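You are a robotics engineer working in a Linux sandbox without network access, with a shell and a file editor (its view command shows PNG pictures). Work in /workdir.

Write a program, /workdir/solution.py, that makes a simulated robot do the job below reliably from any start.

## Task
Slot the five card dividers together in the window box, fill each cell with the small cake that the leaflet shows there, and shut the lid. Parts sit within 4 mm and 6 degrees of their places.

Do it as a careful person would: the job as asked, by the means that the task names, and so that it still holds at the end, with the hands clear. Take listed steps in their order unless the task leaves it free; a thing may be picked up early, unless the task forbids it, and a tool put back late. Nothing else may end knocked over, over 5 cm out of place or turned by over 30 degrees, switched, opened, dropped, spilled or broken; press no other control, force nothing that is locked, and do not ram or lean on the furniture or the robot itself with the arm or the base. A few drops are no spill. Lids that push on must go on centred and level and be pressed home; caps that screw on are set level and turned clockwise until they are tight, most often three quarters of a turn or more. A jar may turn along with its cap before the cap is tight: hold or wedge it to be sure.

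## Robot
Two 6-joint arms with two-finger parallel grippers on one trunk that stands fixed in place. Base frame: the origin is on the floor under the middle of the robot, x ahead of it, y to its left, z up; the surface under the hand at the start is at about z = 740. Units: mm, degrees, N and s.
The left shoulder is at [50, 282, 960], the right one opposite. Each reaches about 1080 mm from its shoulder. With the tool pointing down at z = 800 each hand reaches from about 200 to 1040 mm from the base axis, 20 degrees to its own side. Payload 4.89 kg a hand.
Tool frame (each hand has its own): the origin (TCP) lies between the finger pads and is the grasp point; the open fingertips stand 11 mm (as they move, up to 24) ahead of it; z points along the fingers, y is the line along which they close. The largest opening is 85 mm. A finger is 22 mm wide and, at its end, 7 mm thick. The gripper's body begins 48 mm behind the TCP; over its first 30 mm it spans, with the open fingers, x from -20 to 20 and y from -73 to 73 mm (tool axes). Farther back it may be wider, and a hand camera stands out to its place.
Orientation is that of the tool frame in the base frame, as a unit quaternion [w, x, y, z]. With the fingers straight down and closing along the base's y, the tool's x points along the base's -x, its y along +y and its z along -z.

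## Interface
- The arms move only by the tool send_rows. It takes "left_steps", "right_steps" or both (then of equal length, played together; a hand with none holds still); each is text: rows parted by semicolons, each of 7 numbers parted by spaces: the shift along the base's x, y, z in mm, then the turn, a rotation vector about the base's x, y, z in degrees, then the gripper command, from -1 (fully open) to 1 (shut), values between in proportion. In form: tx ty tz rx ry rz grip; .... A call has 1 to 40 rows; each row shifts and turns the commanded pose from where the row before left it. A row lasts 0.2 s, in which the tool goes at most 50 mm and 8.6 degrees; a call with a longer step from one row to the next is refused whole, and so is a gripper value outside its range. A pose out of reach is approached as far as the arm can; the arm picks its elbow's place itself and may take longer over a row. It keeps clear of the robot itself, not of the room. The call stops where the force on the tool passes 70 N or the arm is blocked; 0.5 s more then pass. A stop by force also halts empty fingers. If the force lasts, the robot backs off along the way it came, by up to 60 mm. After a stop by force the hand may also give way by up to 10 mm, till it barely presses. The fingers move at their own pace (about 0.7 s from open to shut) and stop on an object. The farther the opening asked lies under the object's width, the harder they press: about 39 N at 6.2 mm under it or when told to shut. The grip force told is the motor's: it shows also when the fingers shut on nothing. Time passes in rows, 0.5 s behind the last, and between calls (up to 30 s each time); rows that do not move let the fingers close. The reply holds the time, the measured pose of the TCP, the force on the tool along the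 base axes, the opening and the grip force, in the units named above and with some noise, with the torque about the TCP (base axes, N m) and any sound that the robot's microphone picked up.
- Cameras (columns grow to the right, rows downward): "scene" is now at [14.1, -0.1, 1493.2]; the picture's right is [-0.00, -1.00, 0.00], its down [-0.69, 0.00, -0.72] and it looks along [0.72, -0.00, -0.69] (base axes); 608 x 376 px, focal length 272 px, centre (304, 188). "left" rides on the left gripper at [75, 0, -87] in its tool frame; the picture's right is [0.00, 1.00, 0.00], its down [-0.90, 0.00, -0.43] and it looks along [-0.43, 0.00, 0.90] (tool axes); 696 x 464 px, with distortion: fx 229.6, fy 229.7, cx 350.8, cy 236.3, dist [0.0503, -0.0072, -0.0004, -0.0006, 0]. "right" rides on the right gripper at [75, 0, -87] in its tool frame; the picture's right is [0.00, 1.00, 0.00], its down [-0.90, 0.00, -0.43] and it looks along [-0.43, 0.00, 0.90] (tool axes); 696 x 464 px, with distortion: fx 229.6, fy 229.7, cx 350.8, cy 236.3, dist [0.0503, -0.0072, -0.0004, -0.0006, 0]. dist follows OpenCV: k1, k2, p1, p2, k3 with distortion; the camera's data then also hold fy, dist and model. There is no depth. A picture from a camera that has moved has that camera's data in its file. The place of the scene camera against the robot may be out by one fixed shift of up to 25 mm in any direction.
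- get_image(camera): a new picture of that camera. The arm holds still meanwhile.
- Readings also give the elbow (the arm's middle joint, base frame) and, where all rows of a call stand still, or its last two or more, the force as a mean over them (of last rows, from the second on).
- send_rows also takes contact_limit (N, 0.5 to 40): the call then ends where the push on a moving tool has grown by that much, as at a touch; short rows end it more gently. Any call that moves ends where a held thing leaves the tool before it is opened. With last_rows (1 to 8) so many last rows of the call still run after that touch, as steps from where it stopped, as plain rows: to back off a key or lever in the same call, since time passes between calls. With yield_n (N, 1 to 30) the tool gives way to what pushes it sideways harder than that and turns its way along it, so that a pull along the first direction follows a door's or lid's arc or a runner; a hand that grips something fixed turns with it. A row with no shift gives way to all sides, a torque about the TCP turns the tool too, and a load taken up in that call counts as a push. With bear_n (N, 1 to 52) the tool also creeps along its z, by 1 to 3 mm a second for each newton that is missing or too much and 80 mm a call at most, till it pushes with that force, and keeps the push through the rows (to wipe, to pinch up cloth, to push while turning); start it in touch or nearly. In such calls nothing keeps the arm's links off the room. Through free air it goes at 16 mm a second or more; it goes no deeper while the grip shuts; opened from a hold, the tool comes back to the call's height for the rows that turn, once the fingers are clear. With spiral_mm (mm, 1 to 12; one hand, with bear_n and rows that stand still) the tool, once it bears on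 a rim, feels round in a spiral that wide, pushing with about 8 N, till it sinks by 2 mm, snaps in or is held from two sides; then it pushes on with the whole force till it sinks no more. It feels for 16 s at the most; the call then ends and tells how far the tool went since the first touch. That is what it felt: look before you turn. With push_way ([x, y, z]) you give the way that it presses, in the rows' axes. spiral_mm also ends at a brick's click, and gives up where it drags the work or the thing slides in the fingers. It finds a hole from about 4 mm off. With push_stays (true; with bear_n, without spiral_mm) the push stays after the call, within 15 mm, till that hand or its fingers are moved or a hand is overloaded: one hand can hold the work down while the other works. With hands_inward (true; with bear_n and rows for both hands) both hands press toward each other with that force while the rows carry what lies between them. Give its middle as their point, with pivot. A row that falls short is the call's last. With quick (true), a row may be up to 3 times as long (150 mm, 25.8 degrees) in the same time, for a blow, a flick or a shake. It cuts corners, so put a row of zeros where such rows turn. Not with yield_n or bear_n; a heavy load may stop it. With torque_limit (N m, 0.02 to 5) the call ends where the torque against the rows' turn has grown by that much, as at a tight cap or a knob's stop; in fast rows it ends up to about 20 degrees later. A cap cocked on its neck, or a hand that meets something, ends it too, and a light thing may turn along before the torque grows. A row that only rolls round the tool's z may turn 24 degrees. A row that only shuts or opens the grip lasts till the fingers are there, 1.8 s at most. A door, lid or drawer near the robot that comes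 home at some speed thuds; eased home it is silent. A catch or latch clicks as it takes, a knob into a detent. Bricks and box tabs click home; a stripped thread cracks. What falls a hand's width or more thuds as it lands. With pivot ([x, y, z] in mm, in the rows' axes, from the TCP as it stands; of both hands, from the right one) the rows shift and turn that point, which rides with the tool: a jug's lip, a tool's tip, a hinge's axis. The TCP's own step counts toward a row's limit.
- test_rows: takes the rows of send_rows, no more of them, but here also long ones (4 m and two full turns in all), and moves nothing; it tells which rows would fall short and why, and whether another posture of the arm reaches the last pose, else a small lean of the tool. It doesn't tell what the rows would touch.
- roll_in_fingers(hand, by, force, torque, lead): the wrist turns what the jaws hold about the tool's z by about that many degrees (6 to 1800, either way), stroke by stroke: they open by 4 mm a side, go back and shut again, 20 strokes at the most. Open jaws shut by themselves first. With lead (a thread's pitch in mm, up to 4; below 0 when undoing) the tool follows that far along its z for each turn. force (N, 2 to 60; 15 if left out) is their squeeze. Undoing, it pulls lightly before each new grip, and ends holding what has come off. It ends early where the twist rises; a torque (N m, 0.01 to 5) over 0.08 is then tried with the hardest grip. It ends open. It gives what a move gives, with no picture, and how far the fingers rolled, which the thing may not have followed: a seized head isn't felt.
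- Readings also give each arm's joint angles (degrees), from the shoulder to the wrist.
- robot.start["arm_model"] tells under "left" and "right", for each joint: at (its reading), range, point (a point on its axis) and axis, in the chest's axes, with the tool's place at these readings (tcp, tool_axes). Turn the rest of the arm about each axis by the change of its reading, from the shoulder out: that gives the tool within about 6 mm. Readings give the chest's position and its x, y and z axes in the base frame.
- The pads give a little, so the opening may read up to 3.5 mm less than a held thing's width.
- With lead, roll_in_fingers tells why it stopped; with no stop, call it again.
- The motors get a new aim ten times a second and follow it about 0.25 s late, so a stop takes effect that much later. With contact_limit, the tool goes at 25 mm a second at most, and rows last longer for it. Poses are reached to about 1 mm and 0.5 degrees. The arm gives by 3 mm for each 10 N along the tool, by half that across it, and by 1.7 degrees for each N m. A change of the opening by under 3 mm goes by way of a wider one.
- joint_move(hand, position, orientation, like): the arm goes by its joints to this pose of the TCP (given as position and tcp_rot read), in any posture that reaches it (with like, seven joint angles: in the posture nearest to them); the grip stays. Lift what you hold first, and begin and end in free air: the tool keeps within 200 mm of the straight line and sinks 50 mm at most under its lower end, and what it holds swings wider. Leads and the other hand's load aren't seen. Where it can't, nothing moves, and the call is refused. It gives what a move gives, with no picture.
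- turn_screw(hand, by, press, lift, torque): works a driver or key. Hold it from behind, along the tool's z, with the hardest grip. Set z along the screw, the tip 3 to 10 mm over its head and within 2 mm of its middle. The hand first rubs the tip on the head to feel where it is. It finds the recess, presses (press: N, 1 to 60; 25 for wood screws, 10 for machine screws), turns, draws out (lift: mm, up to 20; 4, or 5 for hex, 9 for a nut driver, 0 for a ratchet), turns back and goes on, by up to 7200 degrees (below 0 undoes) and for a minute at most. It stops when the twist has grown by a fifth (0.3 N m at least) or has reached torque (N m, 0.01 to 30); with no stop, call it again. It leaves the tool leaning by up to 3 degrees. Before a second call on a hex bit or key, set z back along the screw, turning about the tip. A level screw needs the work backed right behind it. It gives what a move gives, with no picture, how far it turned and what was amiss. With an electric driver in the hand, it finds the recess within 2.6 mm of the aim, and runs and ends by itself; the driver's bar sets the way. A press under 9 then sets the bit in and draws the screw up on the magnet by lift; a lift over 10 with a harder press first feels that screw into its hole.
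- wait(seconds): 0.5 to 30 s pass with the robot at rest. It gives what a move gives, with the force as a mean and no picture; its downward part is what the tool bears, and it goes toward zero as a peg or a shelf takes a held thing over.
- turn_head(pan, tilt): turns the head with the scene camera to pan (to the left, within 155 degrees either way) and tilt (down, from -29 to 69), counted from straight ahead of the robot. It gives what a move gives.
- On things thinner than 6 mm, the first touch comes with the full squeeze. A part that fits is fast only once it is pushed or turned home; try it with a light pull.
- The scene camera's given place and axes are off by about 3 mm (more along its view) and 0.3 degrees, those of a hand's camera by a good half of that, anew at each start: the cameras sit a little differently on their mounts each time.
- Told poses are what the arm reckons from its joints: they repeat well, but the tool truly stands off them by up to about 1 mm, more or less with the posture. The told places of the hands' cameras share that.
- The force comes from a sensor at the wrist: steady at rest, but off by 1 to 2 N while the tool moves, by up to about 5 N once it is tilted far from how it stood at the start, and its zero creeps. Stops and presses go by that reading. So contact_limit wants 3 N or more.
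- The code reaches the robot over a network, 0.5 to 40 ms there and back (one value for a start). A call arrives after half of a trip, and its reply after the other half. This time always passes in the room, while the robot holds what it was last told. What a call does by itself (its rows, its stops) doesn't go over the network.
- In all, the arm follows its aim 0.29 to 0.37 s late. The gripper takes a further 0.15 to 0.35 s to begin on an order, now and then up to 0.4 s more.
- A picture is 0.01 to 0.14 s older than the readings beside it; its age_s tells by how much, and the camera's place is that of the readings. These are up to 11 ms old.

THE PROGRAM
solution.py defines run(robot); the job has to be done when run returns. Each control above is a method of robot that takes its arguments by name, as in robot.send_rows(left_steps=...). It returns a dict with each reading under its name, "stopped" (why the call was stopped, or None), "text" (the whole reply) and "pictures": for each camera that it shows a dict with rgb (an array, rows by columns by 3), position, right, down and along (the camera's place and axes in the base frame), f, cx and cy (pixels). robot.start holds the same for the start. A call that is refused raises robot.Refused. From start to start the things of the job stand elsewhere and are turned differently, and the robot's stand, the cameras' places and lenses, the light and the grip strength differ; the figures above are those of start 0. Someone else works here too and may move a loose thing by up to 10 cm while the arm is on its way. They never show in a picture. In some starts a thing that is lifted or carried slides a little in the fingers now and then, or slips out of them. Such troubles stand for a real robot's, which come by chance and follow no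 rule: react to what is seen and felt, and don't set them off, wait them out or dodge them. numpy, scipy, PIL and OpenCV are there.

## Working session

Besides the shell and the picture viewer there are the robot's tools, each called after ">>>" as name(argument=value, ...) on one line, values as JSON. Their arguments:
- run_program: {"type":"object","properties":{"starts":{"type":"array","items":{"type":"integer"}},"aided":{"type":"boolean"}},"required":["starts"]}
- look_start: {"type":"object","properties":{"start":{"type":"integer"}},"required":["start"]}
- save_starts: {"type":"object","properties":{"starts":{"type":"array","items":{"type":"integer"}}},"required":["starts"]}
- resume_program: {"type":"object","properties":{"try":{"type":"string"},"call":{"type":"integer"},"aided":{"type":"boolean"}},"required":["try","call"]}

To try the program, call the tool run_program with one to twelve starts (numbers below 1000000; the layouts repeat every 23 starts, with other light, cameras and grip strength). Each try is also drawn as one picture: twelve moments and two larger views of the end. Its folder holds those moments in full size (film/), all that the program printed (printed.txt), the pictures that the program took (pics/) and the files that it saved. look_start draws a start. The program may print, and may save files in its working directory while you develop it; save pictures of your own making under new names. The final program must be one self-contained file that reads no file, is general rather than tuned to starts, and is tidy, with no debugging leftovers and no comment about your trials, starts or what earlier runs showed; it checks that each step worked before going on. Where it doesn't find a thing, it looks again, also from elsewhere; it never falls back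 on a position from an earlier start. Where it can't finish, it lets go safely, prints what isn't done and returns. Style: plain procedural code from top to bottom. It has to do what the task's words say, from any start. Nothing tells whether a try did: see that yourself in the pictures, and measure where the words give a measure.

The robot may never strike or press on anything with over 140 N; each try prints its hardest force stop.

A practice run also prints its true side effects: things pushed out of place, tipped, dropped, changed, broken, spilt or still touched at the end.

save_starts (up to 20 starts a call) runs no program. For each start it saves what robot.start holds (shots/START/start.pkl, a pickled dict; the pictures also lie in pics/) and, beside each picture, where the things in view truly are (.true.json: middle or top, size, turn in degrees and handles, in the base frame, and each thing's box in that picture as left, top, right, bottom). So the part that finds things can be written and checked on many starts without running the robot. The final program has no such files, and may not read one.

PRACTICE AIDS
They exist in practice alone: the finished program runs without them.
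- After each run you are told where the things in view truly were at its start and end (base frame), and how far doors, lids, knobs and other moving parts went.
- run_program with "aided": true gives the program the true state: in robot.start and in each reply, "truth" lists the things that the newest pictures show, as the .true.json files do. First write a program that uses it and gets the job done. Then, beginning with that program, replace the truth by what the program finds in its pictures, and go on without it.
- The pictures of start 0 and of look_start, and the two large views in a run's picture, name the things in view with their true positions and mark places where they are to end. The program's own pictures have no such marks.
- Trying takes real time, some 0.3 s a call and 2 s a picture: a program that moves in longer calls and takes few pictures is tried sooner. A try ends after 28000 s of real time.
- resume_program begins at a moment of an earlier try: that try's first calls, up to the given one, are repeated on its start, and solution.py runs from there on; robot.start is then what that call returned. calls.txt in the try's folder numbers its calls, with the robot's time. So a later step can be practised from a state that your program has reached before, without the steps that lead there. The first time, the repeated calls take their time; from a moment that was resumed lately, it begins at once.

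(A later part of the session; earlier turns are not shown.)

>>> run_program(starts=[141,142,147,149,151,157], aided=true)

```text
start 141: the program ran to its end; ended at 1275 s after 796 calls; force stops 0; side effects: none; picture: runs/030_start141/film.png
truly, at the start (base frame, mm): window box middle [840.0, -5.0, 775.0], turned -93.0 degrees; long divider middle [788.0, -210.0, 766.0], turned 0.0 degrees; short divider middle [713.0, -248.0, 766.0], turned 0.0 degrees; short divider middle [713.0, -286.0, 766.0], turned 0.0 degrees; short divider middle [713.0, -324.0, 766.0], turned 0.0 degrees; short divider middle [713.0, -362.0, 766.0], turned 0.0 degrees; steamed cake middle [685.0, 225.0, 771.0], turned 98.0 degrees; steamed cake middle [686.0, 154.0, 771.0], turned 170.0 degrees; sesame ball middle [974.0, -270.0, 759.0], turned -90.0 degrees; sesame ball middle [716.0, 71.0, 771.0], turned 33.0 degrees; coconut cake middle [657.0, 364.0, 759.0], turned -69.0 degrees; coconut cake middle [660.0, -61.0, 771.0], turned -111.0 degrees; chocolate cake middle [844.0, 293.0, 771.0], turned -16.0 degrees; chocolate cake middle [944.0, 249.0, 771.0], turned -148.0 degrees; yam cake middle [991.0, -369.0, 759.0], turned 108.0 degrees; yam cake middle [677.0, -422.0, 759.0], turned 6.0 degrees
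truly, at the end (base frame, mm): window box middle [797.0, -5.0, 775.0], turned -111.0 degrees; long divider middle [800.0, -7.0, 769.0], turned 68.0 degrees; short divider middle [827.0, 80.0, 782.0], turned -29.0 degrees; short divider middle [807.0, 22.0, 782.0], turned -21.0 degrees; short divider middle [786.0, -34.0, 780.0], turned -19.0 degrees; short divider middle [766.0, -90.0, 769.0], turned -21.0 degrees; steamed cake middle [811.0, 119.0, 774.0], turned -146.0 degrees; steamed cake middle [870.0, 84.0, 776.0], turned 138.0 degrees; sesame ball middle [974.0, -270.0, 759.0], turned -90.0 degrees; sesame ball middle [696.0, 138.0, 771.0], turned 33.0 degrees; coconut cake middle [657.0, 364.0, 759.0], turned -69.0 degrees; coconut cake middle [660.0, -61.0, 771.0], turned -111.0 degrees; chocolate cake middle [844.0, 293.0, 771.0], turned -16.0 degrees; chocolate cake middle [944.0, 249.0, 771.0], turned -148.0 degrees; yam cake middle [991.0, -369.0, 759.0], turned 108.0 degrees; yam cake middle [677.0, -422.0, 759.0], turned 6.0 degrees
Trouble: the divider is not to be seen in its seat
Trouble: the divider does not find its slots
Trouble: the divider does not find its slots
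Trouble: the divider is not to be seen in its seat
Trouble: the divider is not to be seen in its seat
Trouble: the cake does not go down into its cell
Trouble: the cake does not go down into its cell
Trouble: the cake does not go down into its cell
Trouble: the cake does not go down into its cell
Trouble: the cake does not go down into its cell
Trouble: the cake does not go down into its cell
Given up: the cake does not go down into its cell. Not done: 0 dividers, 8 cakes and the lid.

start 142: the program crashed; ended at 1719 s after 1090 calls; force stops 0; side effects: none; picture: runs/030_start142/film.png
truly, at the start (base frame, mm): window box middle [866.0, -70.0, 775.0], turned -90.0 degrees; long divider middle [788.0, -260.0, 766.0], turned 0.0 degrees; short divider middle [713.0, -298.0, 766.0], turned 0.0 degrees; short divider middle [713.0, -336.0, 766.0], turned 0.0 degrees; short divider middle [713.0, -374.0, 766.0], turned 0.0 degrees; short divider middle [713.0, -412.0, 766.0], turned 0.0 degrees; steamed cake middle [640.0, 98.0, 771.0], turned -146.0 degrees; steamed cake middle [756.0, 72.0, 771.0], turned -11.0 degrees; sesame ball middle [718.0, -487.0, 759.0], turned -157.0 degrees; sesame ball middle [748.0, 324.0, 759.0], turned -33.0 degrees; coconut cake middle [740.0, -21.0, 771.0], turned -29.0 degrees; coconut cake middle [755.0, -90.0, 771.0], turned -18.0 degrees; chocolate cake middle [911.0, 262.0, 771.0], turned -174.0 degrees; chocolate cake middle [915.0, 201.0, 771.0], turned 83.0 degrees; yam cake middle [982.0, -454.0, 759.0], turned -53.0 degrees; yam cake middle [817.0, -379.0, 771.0], turned -42.0 degrees
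truly, at the end (base frame, mm): window box middle [738.0, -46.0, 775.0], turned -153.0 degrees; long divider middle [738.0, -42.0, 769.0], turned 23.0 degrees; short divider middle [820.0, -5.0, 781.0], turned -67.0 degrees; short divider middle [765.0, -31.0, 769.0], turned -63.0 degrees; short divider middle [713.0, -59.0, 782.0], turned -63.0 degrees; short divider middle [659.0, -86.0, 782.0], turned -63.0 degrees; steamed cake middle [856.0, -30.0, 776.0], turned -118.0 degrees; steamed cake middle [829.0, 36.0, 774.0], turned 106.0 degrees; sesame ball middle [805.0, -46.0, 812.0], turned 177.0 degrees; sesame ball middle [805.0, -45.0, 774.0], turned -66.0 degrees; coconut cake middle [719.0, 152.0, 771.0], turned -29.0 degrees; coconut cake middle [652.0, 217.0, 771.0], turned -38.0 degrees; chocolate cake middle [915.0, 201.0, 771.0], turned 83.0 degrees; yam cake middle [982.0, -454.0, 759.0], turned -53.0 degrees; yam cake middle [817.0, -379.0, 771.0], turned -42.0 degrees; window box lid middle [792.0, -153.0, 852.0], turned to 138.5 degrees (shut 0.0, open 125.0)
truly, parts that move: door turns from 0 (shut) to 100 (open) degrees: 0 at the start, 0 to 0 on the way, 0 at the end; window box lid turns from 0 (shut) to 125 (open) degrees: 126 at the start, 126 to 138.5 on the way, 138.5 at the end; door lever turns from 0 (shut) to 40 (open) degrees: -0 at the start, -0 to -0 on the way, -0 at the end
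Trouble: the divider is not to be seen in its seat
Trouble: the divider is not to be seen in its seat
Trouble: the divider does not find its slots
Trouble: the divider does not find its slots
Trouble: the divider is not to be seen in its seat
Trouble: the divider does not find its slots
Trouble: the divider does not find its slots
Trouble: the divider is not to be seen in its seat
Trouble: the cake does not go down into its cell
Trouble: the cake does not go down into its cell
Trouble: the right hand was stopped: stopped in row 4 (right hand): the held thing left the tool; the commanded pose is now the measured one
Trouble: the cake does not go down into its cell
Traceback (most recent call last):
  File "solution.py", line 2054, in run
    _run(Spy(robot))
    ~~~~^^^^^^^^^^^^
  File "solution.py", line 1955, in run
    attempt(fill_cell, cell)
    ~~~~~~~^^^^^^^^^^^^^^^^^
  File "solution.py", line 2086, in attempt
    return step(*t) if step is finish_box else _attempt(step,*t)
                                               ~~~~~~~~^^^^^^^^^
  File "solution.py", line 1926, in attempt
    return step(*things)
  File "solution.py", line 2082, in fill_cell
    if cell%4 in (0,3): drop_cell(cell,rng)
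                        ~~~~~~~~~^^^^^^^^^^
  File "solution.py", line 2070, in drop_cell
    if not ways: shift_cake(cakes[0],[state['box']],hands); continue
                            ~~~~~^^^
IndexError: list index out of range

start 147: the program ran to its end; ended at 1680 s after 1058 calls; force stops 0; side effects: none; picture: runs/030_start147/film.png
truly, at the start (base frame, mm): window box middle [866.0, -20.0, 775.0], turned -90.0 degrees; long divider middle [788.0, -210.0, 766.0], turned 0.0 degrees; short divider middle [713.0, -248.0, 766.0], turned 0.0 degrees; short divider middle [713.0, -286.0, 766.0], turned 0.0 degrees; short divider middle [713.0, -324.0, 766.0], turned 0.0 degrees; short divider middle [713.0, -362.0, 766.0], turned 0.0 degrees; steamed cake middle [681.0, 308.0, 771.0], turned 154.0 degrees; steamed cake middle [637.0, 7.0, 771.0], turned -41.0 degrees; sesame ball middle [882.0, -434.0, 759.0], turned -140.0 degrees; sesame ball middle [729.0, 87.0, 771.0], turned 53.0 degrees; coconut cake middle [940.0, 317.0, 771.0], turned -136.0 degrees; coconut cake middle [665.0, -131.0, 771.0], turned -25.0 degrees; chocolate cake middle [673.0, 204.0, 771.0], turned -104.0 degrees; chocolate cake middle [758.0, 183.0, 771.0], turned 166.0 degrees; yam cake middle [917.0, -270.0, 771.0], turned 8.0 degrees; yam cake middle [742.0, -77.0, 771.0], turned 164.0 degrees
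truly, at the end (base frame, mm): window box middle [825.0, 9.0, 775.0], turned -110.0 degrees; long divider middle [822.0, 9.0, 769.0], turned 69.0 degrees; short divider middle [854.0, 93.0, 769.0], turned -25.0 degrees; short divider middle [833.0, 36.0, 779.0], turned -36.0 degrees; short divider middle [815.0, -20.0, 782.0], turned -20.0 degrees; short divider middle [795.0, -77.0, 782.0], turned -20.0 degrees; steamed cake middle [905.0, 115.0, 776.0], turned 152.0 degrees; steamed cake middle [875.0, 34.0, 776.0], turned -20.0 degrees; sesame ball middle [882.0, -434.0, 759.0], turned -140.0 degrees; sesame ball middle [729.0, 87.0, 771.0], turned 53.0 degrees; coconut cake middle [940.0, 317.0, 771.0], turned -136.0 degrees; coconut cake middle [665.0, -131.0, 771.0], turned -25.0 degrees; chocolate cake middle [673.0, 204.0, 771.0], turned -104.0 degrees; chocolate cake middle [758.0, 183.0, 771.0], turned 166.0 degrees; yam cake middle [917.0, -270.0, 771.0], turned 8.0 degrees; yam cake middle [653.0, 115.0, 771.0], turned 165.0 degrees
Trouble: the box is not where it was
Trouble: the divider is not to be seen in its seat
Trouble: the divider is not to be seen in its seat
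Trouble: the divider is not to be seen in its seat
Trouble: the divider does not find its slots
Trouble: the divider does not find its slots
Trouble: the divider does not find its slots
Trouble: the divider is not to be seen in its seat
Trouble: the left hand was stopped: stopped in row 11 (left hand): the held thing left the tool; the commanded pose is now the measured one
Trouble: no steamed cake can be brought to its cell
Trouble: no steamed cake can be brought to its cell
Trouble: no steamed cake can be brought to its cell
Trouble: no steamed cake can be brought to its cell
Trouble: no steamed cake can be brought to its cell
Trouble: no steamed cake can be brought to its cell
Given up: no steamed cake can be brought to its cell. Not done: 0 dividers, 9 cakes and the lid.

start 149: the program ran to its end; ended at 1169 s after 618 calls; force stops 0; side effects: none; picture: runs/030_start149/film.png
truly, at the start (base frame, mm): window box middle [900.0, 110.0, 775.0], turned -94.0 degrees; long divider middle [790.0, -161.0, 766.0], turned 0.0 degrees; short divider middle [715.0, -198.0, 766.0], turned 0.0 degrees; short divider middle [715.0, -236.0, 766.0], turned 0.0 degrees; short divider middle [714.0, -274.0, 766.0], turned 0.0 degrees; short divider middle [714.0, -312.0, 766.0], turned 0.0 degrees; steamed cake middle [760.0, 189.0, 771.0], turned -76.0 degrees; steamed cake middle [665.0, 158.0, 771.0], turned -55.0 degrees; sesame ball middle [718.0, -119.0, 771.0], turned 1.0 degrees; sesame ball middle [636.0, 266.0, 771.0], turned -20.0 degrees; coconut cake middle [744.0, 96.0, 771.0], turned -117.0 degrees; coconut cake middle [799.0, -405.0, 759.0], turned 49.0 degrees; chocolate cake middle [743.0, 339.0, 771.0], turned -86.0 degrees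; chocolate cake middle [754.0, 22.0, 771.0], turned 160.0 degrees; yam cake middle [907.0, -264.0, 771.0], turned 58.0 degrees; yam cake middle [935.0, -380.0, 759.0], turned 141.0 degrees
truly, at the end (base frame, mm): window box middle [746.0, 71.0, 775.0], turned -165.0 degrees; long divider middle [746.0, 70.0, 769.0], turned 12.0 degrees; short divider middle [832.0, 94.0, 782.0], turned -75.0 degrees; short divider middle [715.0, -236.0, 766.0], turned 0.0 degrees; short divider middle [714.0, -274.0, 766.0], turned 0.0 degrees; short divider middle [714.0, -312.0, 766.0], turned 0.0 degrees; steamed cake middle [760.0, 189.0, 771.0], turned -76.0 degrees; steamed cake middle [665.0, 158.0, 771.0], turned -55.0 degrees; sesame ball middle [718.0, -119.0, 771.0], turned 1.0 degrees; sesame ball middle [636.0, 266.0, 771.0], turned -20.0 degrees; coconut cake middle [721.0, 431.0, 759.0], turned -117.0 degrees; coconut cake middle [799.0, -405.0, 759.0], turned 49.0 degrees; chocolate cake middle [743.0, 339.0, 771.0], turned -86.0 degrees; chocolate cake middle [720.0, 256.0, 771.0], turned 159.0 degrees; yam cake middle [908.0, -264.0, 771.0], turned 58.0 degrees; yam cake middle [935.0, -380.0, 759.0], turned 141.0 degrees
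Trouble: the divider is not to be seen in its seat
Trouble: the divider does not find its slots
Trouble: the divider does not find its slots
Trouble: the divider does not find its slots
Trouble: the divider does not find its slots
Trouble: the divider does not find its slots
Trouble: the divider is not to be seen in its seat
Given up: the divider is not to be seen in its seat. Not done: 3 dividers, 10 cakes and the lid.

start 151: the program ran to its end; ended at 1670 s after 1079 calls; force stops 0; side effects: none; picture: runs/030_start151/film.png
truly, at the start (base frame, mm): window box middle [912.0, 29.0, 775.0], turned 69.0 degrees; long divider middle [788.0, -160.0, 766.0], turned 0.0 degrees; short divider middle [713.0, -198.0, 766.0], turned 0.0 degrees; short divider middle [713.0, -236.0, 766.0], turned 0.0 degrees; short divider middle [713.0, -274.0, 766.0], turned 0.0 degrees; short divider middle [713.0, -312.0, 766.0], turned 0.0 degrees; steamed cake middle [814.0, 352.0, 771.0], turned -101.0 degrees; steamed cake middle [652.0, -74.0, 771.0], turned -81.0 degrees; sesame ball middle [882.0, -401.0, 759.0], turned -174.0 degrees; sesame ball middle [660.0, 415.0, 759.0], turned -67.0 degrees; coconut cake middle [872.0, 246.0, 771.0], turned 133.0 degrees; coconut cake middle [950.0, -370.0, 759.0], turned -124.0 degrees; chocolate cake middle [709.0, 62.0, 771.0], turned -74.0 degrees; chocolate cake middle [906.0, 346.0, 771.0], turned -129.0 degrees; yam cake middle [998.0, -239.0, 759.0], turned -33.0 degrees; yam cake middle [732.0, -384.0, 759.0], turned 120.0 degrees
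truly, at the end (base frame, mm): window box middle [768.0, 50.0, 775.0], turned -15.0 degrees; long divider middle [768.0, 47.0, 769.0], turned -19.0 degrees; short divider middle [683.0, 74.0, 781.0], turned 74.0 degrees; short divider middle [740.0, 57.0, 769.0], turned 75.0 degrees; short divider middle [798.0, 43.0, 782.0], turned 75.0 degrees; short divider middle [856.0, 27.0, 782.0], turned 75.0 degrees; steamed cake middle [667.0, 105.0, 776.0], turned -35.0 degrees; steamed cake middle [644.0, 51.0, 774.0], turned 132.0 degrees; sesame ball middle [719.0, 95.0, 774.0], turned -122.0 degrees; sesame ball middle [695.0, -76.0, 771.0], turned -76.0 degrees; coconut cake middle [872.0, 246.0, 771.0], turned 133.0 degrees; coconut cake middle [950.0, -370.0, 759.0], turned -124.0 degrees; chocolate cake middle [719.0, 321.0, 771.0], turned -75.0 degrees; chocolate cake middle [906.0, 346.0, 771.0], turned -129.0 degrees; yam cake middle [998.0, -239.0, 759.0], turned -33.0 degrees; yam cake middle [732.0, -384.0, 759.0], turned 120.0 degrees
truly, parts that move: window box lid turns from 0 (shut) to 125 (open) degrees: 125.7 at the start, 125.7 to 134.8 on the way, 134.8 at the end; door turns from 0 (shut) to 100 (open) degrees: 0 at the start, 0 to 0 on the way, 0 at the end
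Trouble: the divider is not to be seen in its seat
Trouble: the divider is not to be seen in its seat
Trouble: the divider does not find its slots
Trouble: the divider is not to be seen in its seat
Trouble: the divider does not find its slots
Trouble: the divider does not find its slots
Trouble: the divider does not find its slots
Trouble: a cake is not where it was
Trouble: the cake does not go down into its cell
Trouble: the cake does not go down into its cell
Trouble: the cake does not go down into its cell
Trouble: the cake does not go down into its cell
Trouble: the left hand was stopped: stopped in row 4 (left hand): the held thing left the tool; the commanded pose is now the measured one
Trouble: the cake does not go down into its cell
Given up: the cake does not go down into its cell. Not done: 0 dividers, 8 cakes and the lid.

start 157: the program ran to its end; ended at 1222 s after 770 calls; force stops 0; side effects: none; picture: runs/030_start157/film.png
truly, at the start (base frame, mm): window box middle [839.0, 100.0, 775.0], turned -4.0 degrees; long divider middle [788.0, -110.0, 766.0], turned 0.0 degrees; short divider middle [713.0, -148.0, 766.0], turned 0.0 degrees; short divider middle [713.0, -186.0, 766.0], turned 0.0 degrees; short divider middle [713.0, -224.0, 766.0], turned 0.0 degrees; short divider middle [713.0, -262.0, 766.0], turned 0.0 degrees; steamed cake middle [701.0, 303.0, 771.0], turned -10.0 degrees; steamed cake middle [917.0, 460.0, 759.0], turned -1.0 degrees; sesame ball middle [784.0, -348.0, 759.0], turned 157.0 degrees; sesame ball middle [804.0, 427.0, 771.0], turned -42.0 degrees; coconut cake middle [947.0, 388.0, 771.0], turned -32.0 degrees; coconut cake middle [908.0, -152.0, 771.0], turned 96.0 degrees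; chocolate cake middle [733.0, 461.0, 759.0], turned 89.0 degrees; chocolate cake middle [786.0, -17.0, 771.0], turned 83.0 degrees; yam cake middle [979.0, -282.0, 759.0], turned -72.0 degrees; yam cake middle [983.0, -129.0, 759.0], turned 39.0 degrees
truly, at the end (base frame, mm): window box middle [737.0, 94.0, 775.0], turned -1.0 degrees; long divider middle [738.0, 90.0, 769.0], turned -2.0 degrees; short divider middle [647.0, 94.0, 769.0], turned -101.0 degrees; short divider middle [707.0, 93.0, 780.0], turned -93.0 degrees; short divider middle [768.0, 93.0, 782.0], turned -94.0 degrees; short divider middle [828.0, 92.0, 782.0], turned 89.0 degrees; steamed cake middle [617.0, 63.0, 774.0], turned -102.0 degrees; steamed cake middle [609.0, 135.0, 776.0], turned -46.0 degrees; sesame ball middle [677.0, 125.0, 774.0], turned -144.0 degrees; sesame ball middle [678.0, 57.0, 776.0], turned -90.0 degrees; coconut cake middle [675.0, -46.0, 771.0], turned -34.0 degrees; coconut cake middle [748.0, 133.0, 777.0], turned -173.0 degrees; chocolate cake middle [733.0, 461.0, 759.0], turned 89.0 degrees; chocolate cake middle [786.0, -17.0, 771.0], turned 83.0 degrees; yam cake middle [979.0, -282.0, 759.0], turned -72.0 degrees; yam cake middle [983.0, -129.0, 759.0], turned 39.0 degrees
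Trouble: the divider is not to be seen in its seat
Trouble: the divider does not find its slots
Trouble: the divider is not to be seen in its seat
Trouble: the cake does not go down into its cell
Trouble: the cake does not go down into its cell
Trouble: the cake does not go down into its cell
Trouble: the cake does not go down into its cell
Trouble: the cake does not go down into its cell
Trouble: the cake does not go down into its cell
Given up: the cake does not go down into its cell. Not done: 0 dividers, 5 cakes and the lid.
```

```bash
cd /workdir
for d in runs/030*; do echo == $d; grep -E "VERDICT|Traceback|Error" $d/log.txt | sed 's/.*sh([^)]*) ste/ste/' | cut -c1-330; grep VERDICT $d/log.txt | grep -o '!!sh([^)]*)' | tr '\n' ' '; done
```

```text
== runs/030_start141
ste(-1.0,0.4,0 t0) !!ste(11.0,6.0,2 t76) !!ses(245.7,228.0,-14 t0) !!ses(-38.3,-113.9,-2 t0) !!coc(-296.1,-230.0,-14 t0) !!coc(100.7,-77.5,-2 t0) !!cho(-355.5,-30.0,-2 t0) !!cho(-349.5,17.1,-2 t0) !!yam(152.4,278.8,-14 t0) !!yam(312.5,3.5,-14 t0)
!!sh(-0.1,-1.9,14 y-8 t0) !!sh(1.2,-0.1,14 y-0 t5) !!sh(1.0,-0.1,12 y2 t3) == runs/030_start142
1090  1686  Traceback (most recent call last):
IndexError: list index out of range
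== runs/030_start147
1057  1645  VERDICT n=15 !!lo(1.0,-2.8,0 y-1 t1) !!sh(1.1,-1.1,0 y-5 t0) !!sh(1.9,-1.6,10 y-16 t6) !!sh(0.7,0.4,14 y-0 t5) !!sh(1.1,0.9,14 y-0 t5) !!ste(-6.8,8.4,2 t76) !!ste(79.6,7.6,2 t76) !!ses(457.6,172.6,-14 t0) !!ses(19.1,-85.7,-2 t0) !!coc(-328.7,-27.0,-2 t0) !!coc(185.9,-72.2,-2 t0) !!cho(-192.0,-178.0,-2 t0) !!cho(-201.
!!sh(1.1,-1.1,0 y-5 t0) !!sh(1.9,-1.6,10 y-16 t6) !!sh(0.7,0.4,14 y-0 t5) !!sh(1.1,0.9,14 y-0 t5) == runs/030_start149
 617  1138  VERDICT n=15 lo(0.3,1.0,0 y-3 t0) !!sh(1.0,0.5,14 y-0 t4) !!sh(20.8,288.0,-2 y75 t0) !!sh(31.8,324.4,-2 y75 t0) !!sh(41.8,361.0,-2 y75 t0) !!ste(75.4,-79.1,-2 t0) !!ste(175.2,-74.3,-2 t0) !!ses(137.1,144.9,-2 t0) !!ses(114.7,-186.1,-2 t0) !!coc(-70.7,-322.9,-14 t0) !!coc(74.3,442.1,-14 t0) !!cho(-127.7,-228.3,-2 t0) 
!!sh(1.0,0.5,14 y-0 t4) !!sh(20.8,288.0,-2 y75 t0) !!sh(31.8,324.4,-2 y75 t0) !!sh(41.8,361.0,-2 y75 t0) == runs/030_start151
1078  1631  VERDICT n=15 !!lo(0.7,-2.9,0 y-5 t0) !!sh(1.7,2.0,12 y-2 t3) sh(1.1,-0.2,0 y-1 t2) !!sh(0.8,0.7,14 y-1 t5) !!sh(1.0,-0.3,14 y-1 t5) !!ste(8.5,-3.0,2 t76) ste(-0.3,1.0,0 t0) ses(1.3,0.3,0 t0) !!ses(20.8,-109.2,-2 t0) !!coc(51.8,184.8,-2 t0) !!coc(281.1,-330.3,-14 t0) !!cho(-175.1,219.2,-2 t0) !!cho(-0.3,290.1,-2 t0) !
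!!sh(1.7,2.0,12 y-2 t3) !!sh(0.8,0.7,14 y-1 t5) !!sh(1.0,-0.3,14 y-1 t5) == runs/030_start157
ste(0.5,-1.8,0 t0) !!ste(-8.6,8.1,2 t136) ses(-0.5,-0.9,0 t0) !!ses(1.6,-6.9,2 t76) !!coc(-59.9,-109.9,-2 t0) !!coc(10.4,8.2,4 t121) !!cho(-69.5,335.9,-14 t0) !!cho(-9.3,-79.3,-2 t0) !!yam(127.6,-341.3,-14 t0) !!yam(129.3,-188.3,-14 t0)
!!sh(0.0,-1.3,0 y-10 t0) !!sh(0.0,-1.4,12 y-2 t0) !!sh(1.0,-0.5,14 y-3 t5) !!sh(1.0,-0.6,14 y-0 t5) 
```

```bash
cd /workdir; f() { sed 's/; the commanded pose .*//; s/stopped in row//; s/the force on the tool changed by as much as was asked/touch/' | cut -c1-210; }; grep -A22 "take_card <card 0" runs/030_start157/log.txt | head -24 | f
```

```text
  43    80  take_card <card 0 [ 788.3 -110.5   -0.1] rack> right [ 0.  0. -0.]
  49    91   fit_frame 1 [ 785.5 -110.2   -0.1] moved [-2.9  0.3 -0. ] q0.46 TRUE(long  [ 788. -110.  766.] yaw0 t0)
  53    96   rows right [ 788.5 -110.7  790.9] F [-0.5 -0.2  0.3] w 17.5 g 0.0 
  57   102  lower_card <card 0 [ 788.3 -110.2   -0.1] hand> right [ 0.  0. -0.]
  60   109   INHAND long divider [ 0.5 -0.2 -0.2] tilt 0
  60   109   fit_frame 1 [740.2  94.2  -3.9] moved [-0.7  0.3 -0. ] q0.53 TRUE(windo [741.  95. 775.] yaw-4 t0) TRUE(long  [741.  94. 830.] yaw-20 t0)
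  62   114   rows right [740.3  94.1 819.1] F [-0.5  0.3  0.3] w 2.5 g 15.2 
  65   120   INHAND window box [ 0.1 -0.3 18.5] tilt 0
  65   120   fit_frame 1 [740.1  94.   -1.6] moved [-0.1 -0.2  2.3] q0.53 TRUE(windo [740.  94. 775.] yaw-2 t0) TRUE(long  [739.  94. 794.] yaw-4 t0)
  67   130    rows right [740.7  93.8 793.8] F [-0.3  0.   0.4] w 2.5 g 15.4 STOP  19 (right hand): touch
  67   130   = sink_card 0.48 
  71   134   fit_frame 1 [740.1  97.1  -0.2] moved [0.  3.1 1.4] q0.58 TRUE(windo [740.  97. 775.] yaw0 t0) TRUE(long  [740.  94. 769.] yaw-2 t0)
  71   134   fit_frame 1 [738.6  95.3  -0.7] moved [-1.5 -1.8 -0.5] q0.01 TRUE(windo [740.  97. 775.] yaw0 t0) TRUE(long  [740.  94. 769.] yaw-2 t0)
  71   134  PRINT Trouble:
  71   134  PRINT the divider is not to be seen in its seat
  71   134  take_stock
  71   134   free_hand left
  72   135   free_hand right
  74   137   look_round
 102   169    fit_frame 4 [739.2  97.3   0. ] moved [-9.8 -0.7  0. ] q0.34 
 102   176    = note_cakes True 
            <sesame [ 783.2 -348.6  759. ] t0 q0.89 table>
            <chocolate [785.2 -17.1 771. ] t0 q0.89 table>
```

```bash
cd /workdir; ls; ls dev; wc -l dev/p*.py
```

```text
dev
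pics
runs
shots
solution.py
start0
__pycache__
base0.py
base1.py
build.py
devtools.py
e_cakes.py
e_plan.py
off.py
p0_head.py
p1_geom.py
p2_clear.py
p3_move.py
p4_see.py
p5_find.py
p6_cakes.py
p7_plan.py
p8_look.py
p9_act.py
s.sh
vt.py
x_collect.py
x_geom.py
x_grip.py
x_log.py
x_res.py
x_t1.py
x_t2.py
x_t3.py
   33 dev/p0_head.py
  120 dev/p1_geom.py
  148 dev/p2_clear.py
  194 dev/p3_move.py
  154 dev/p4_see.py
  167 dev/p5_find.py
  203 dev/p6_cakes.py
  328 dev/p7_plan.py
  191 dev/p8_look.py
  423 dev/p9_act.py
 1961 total
```

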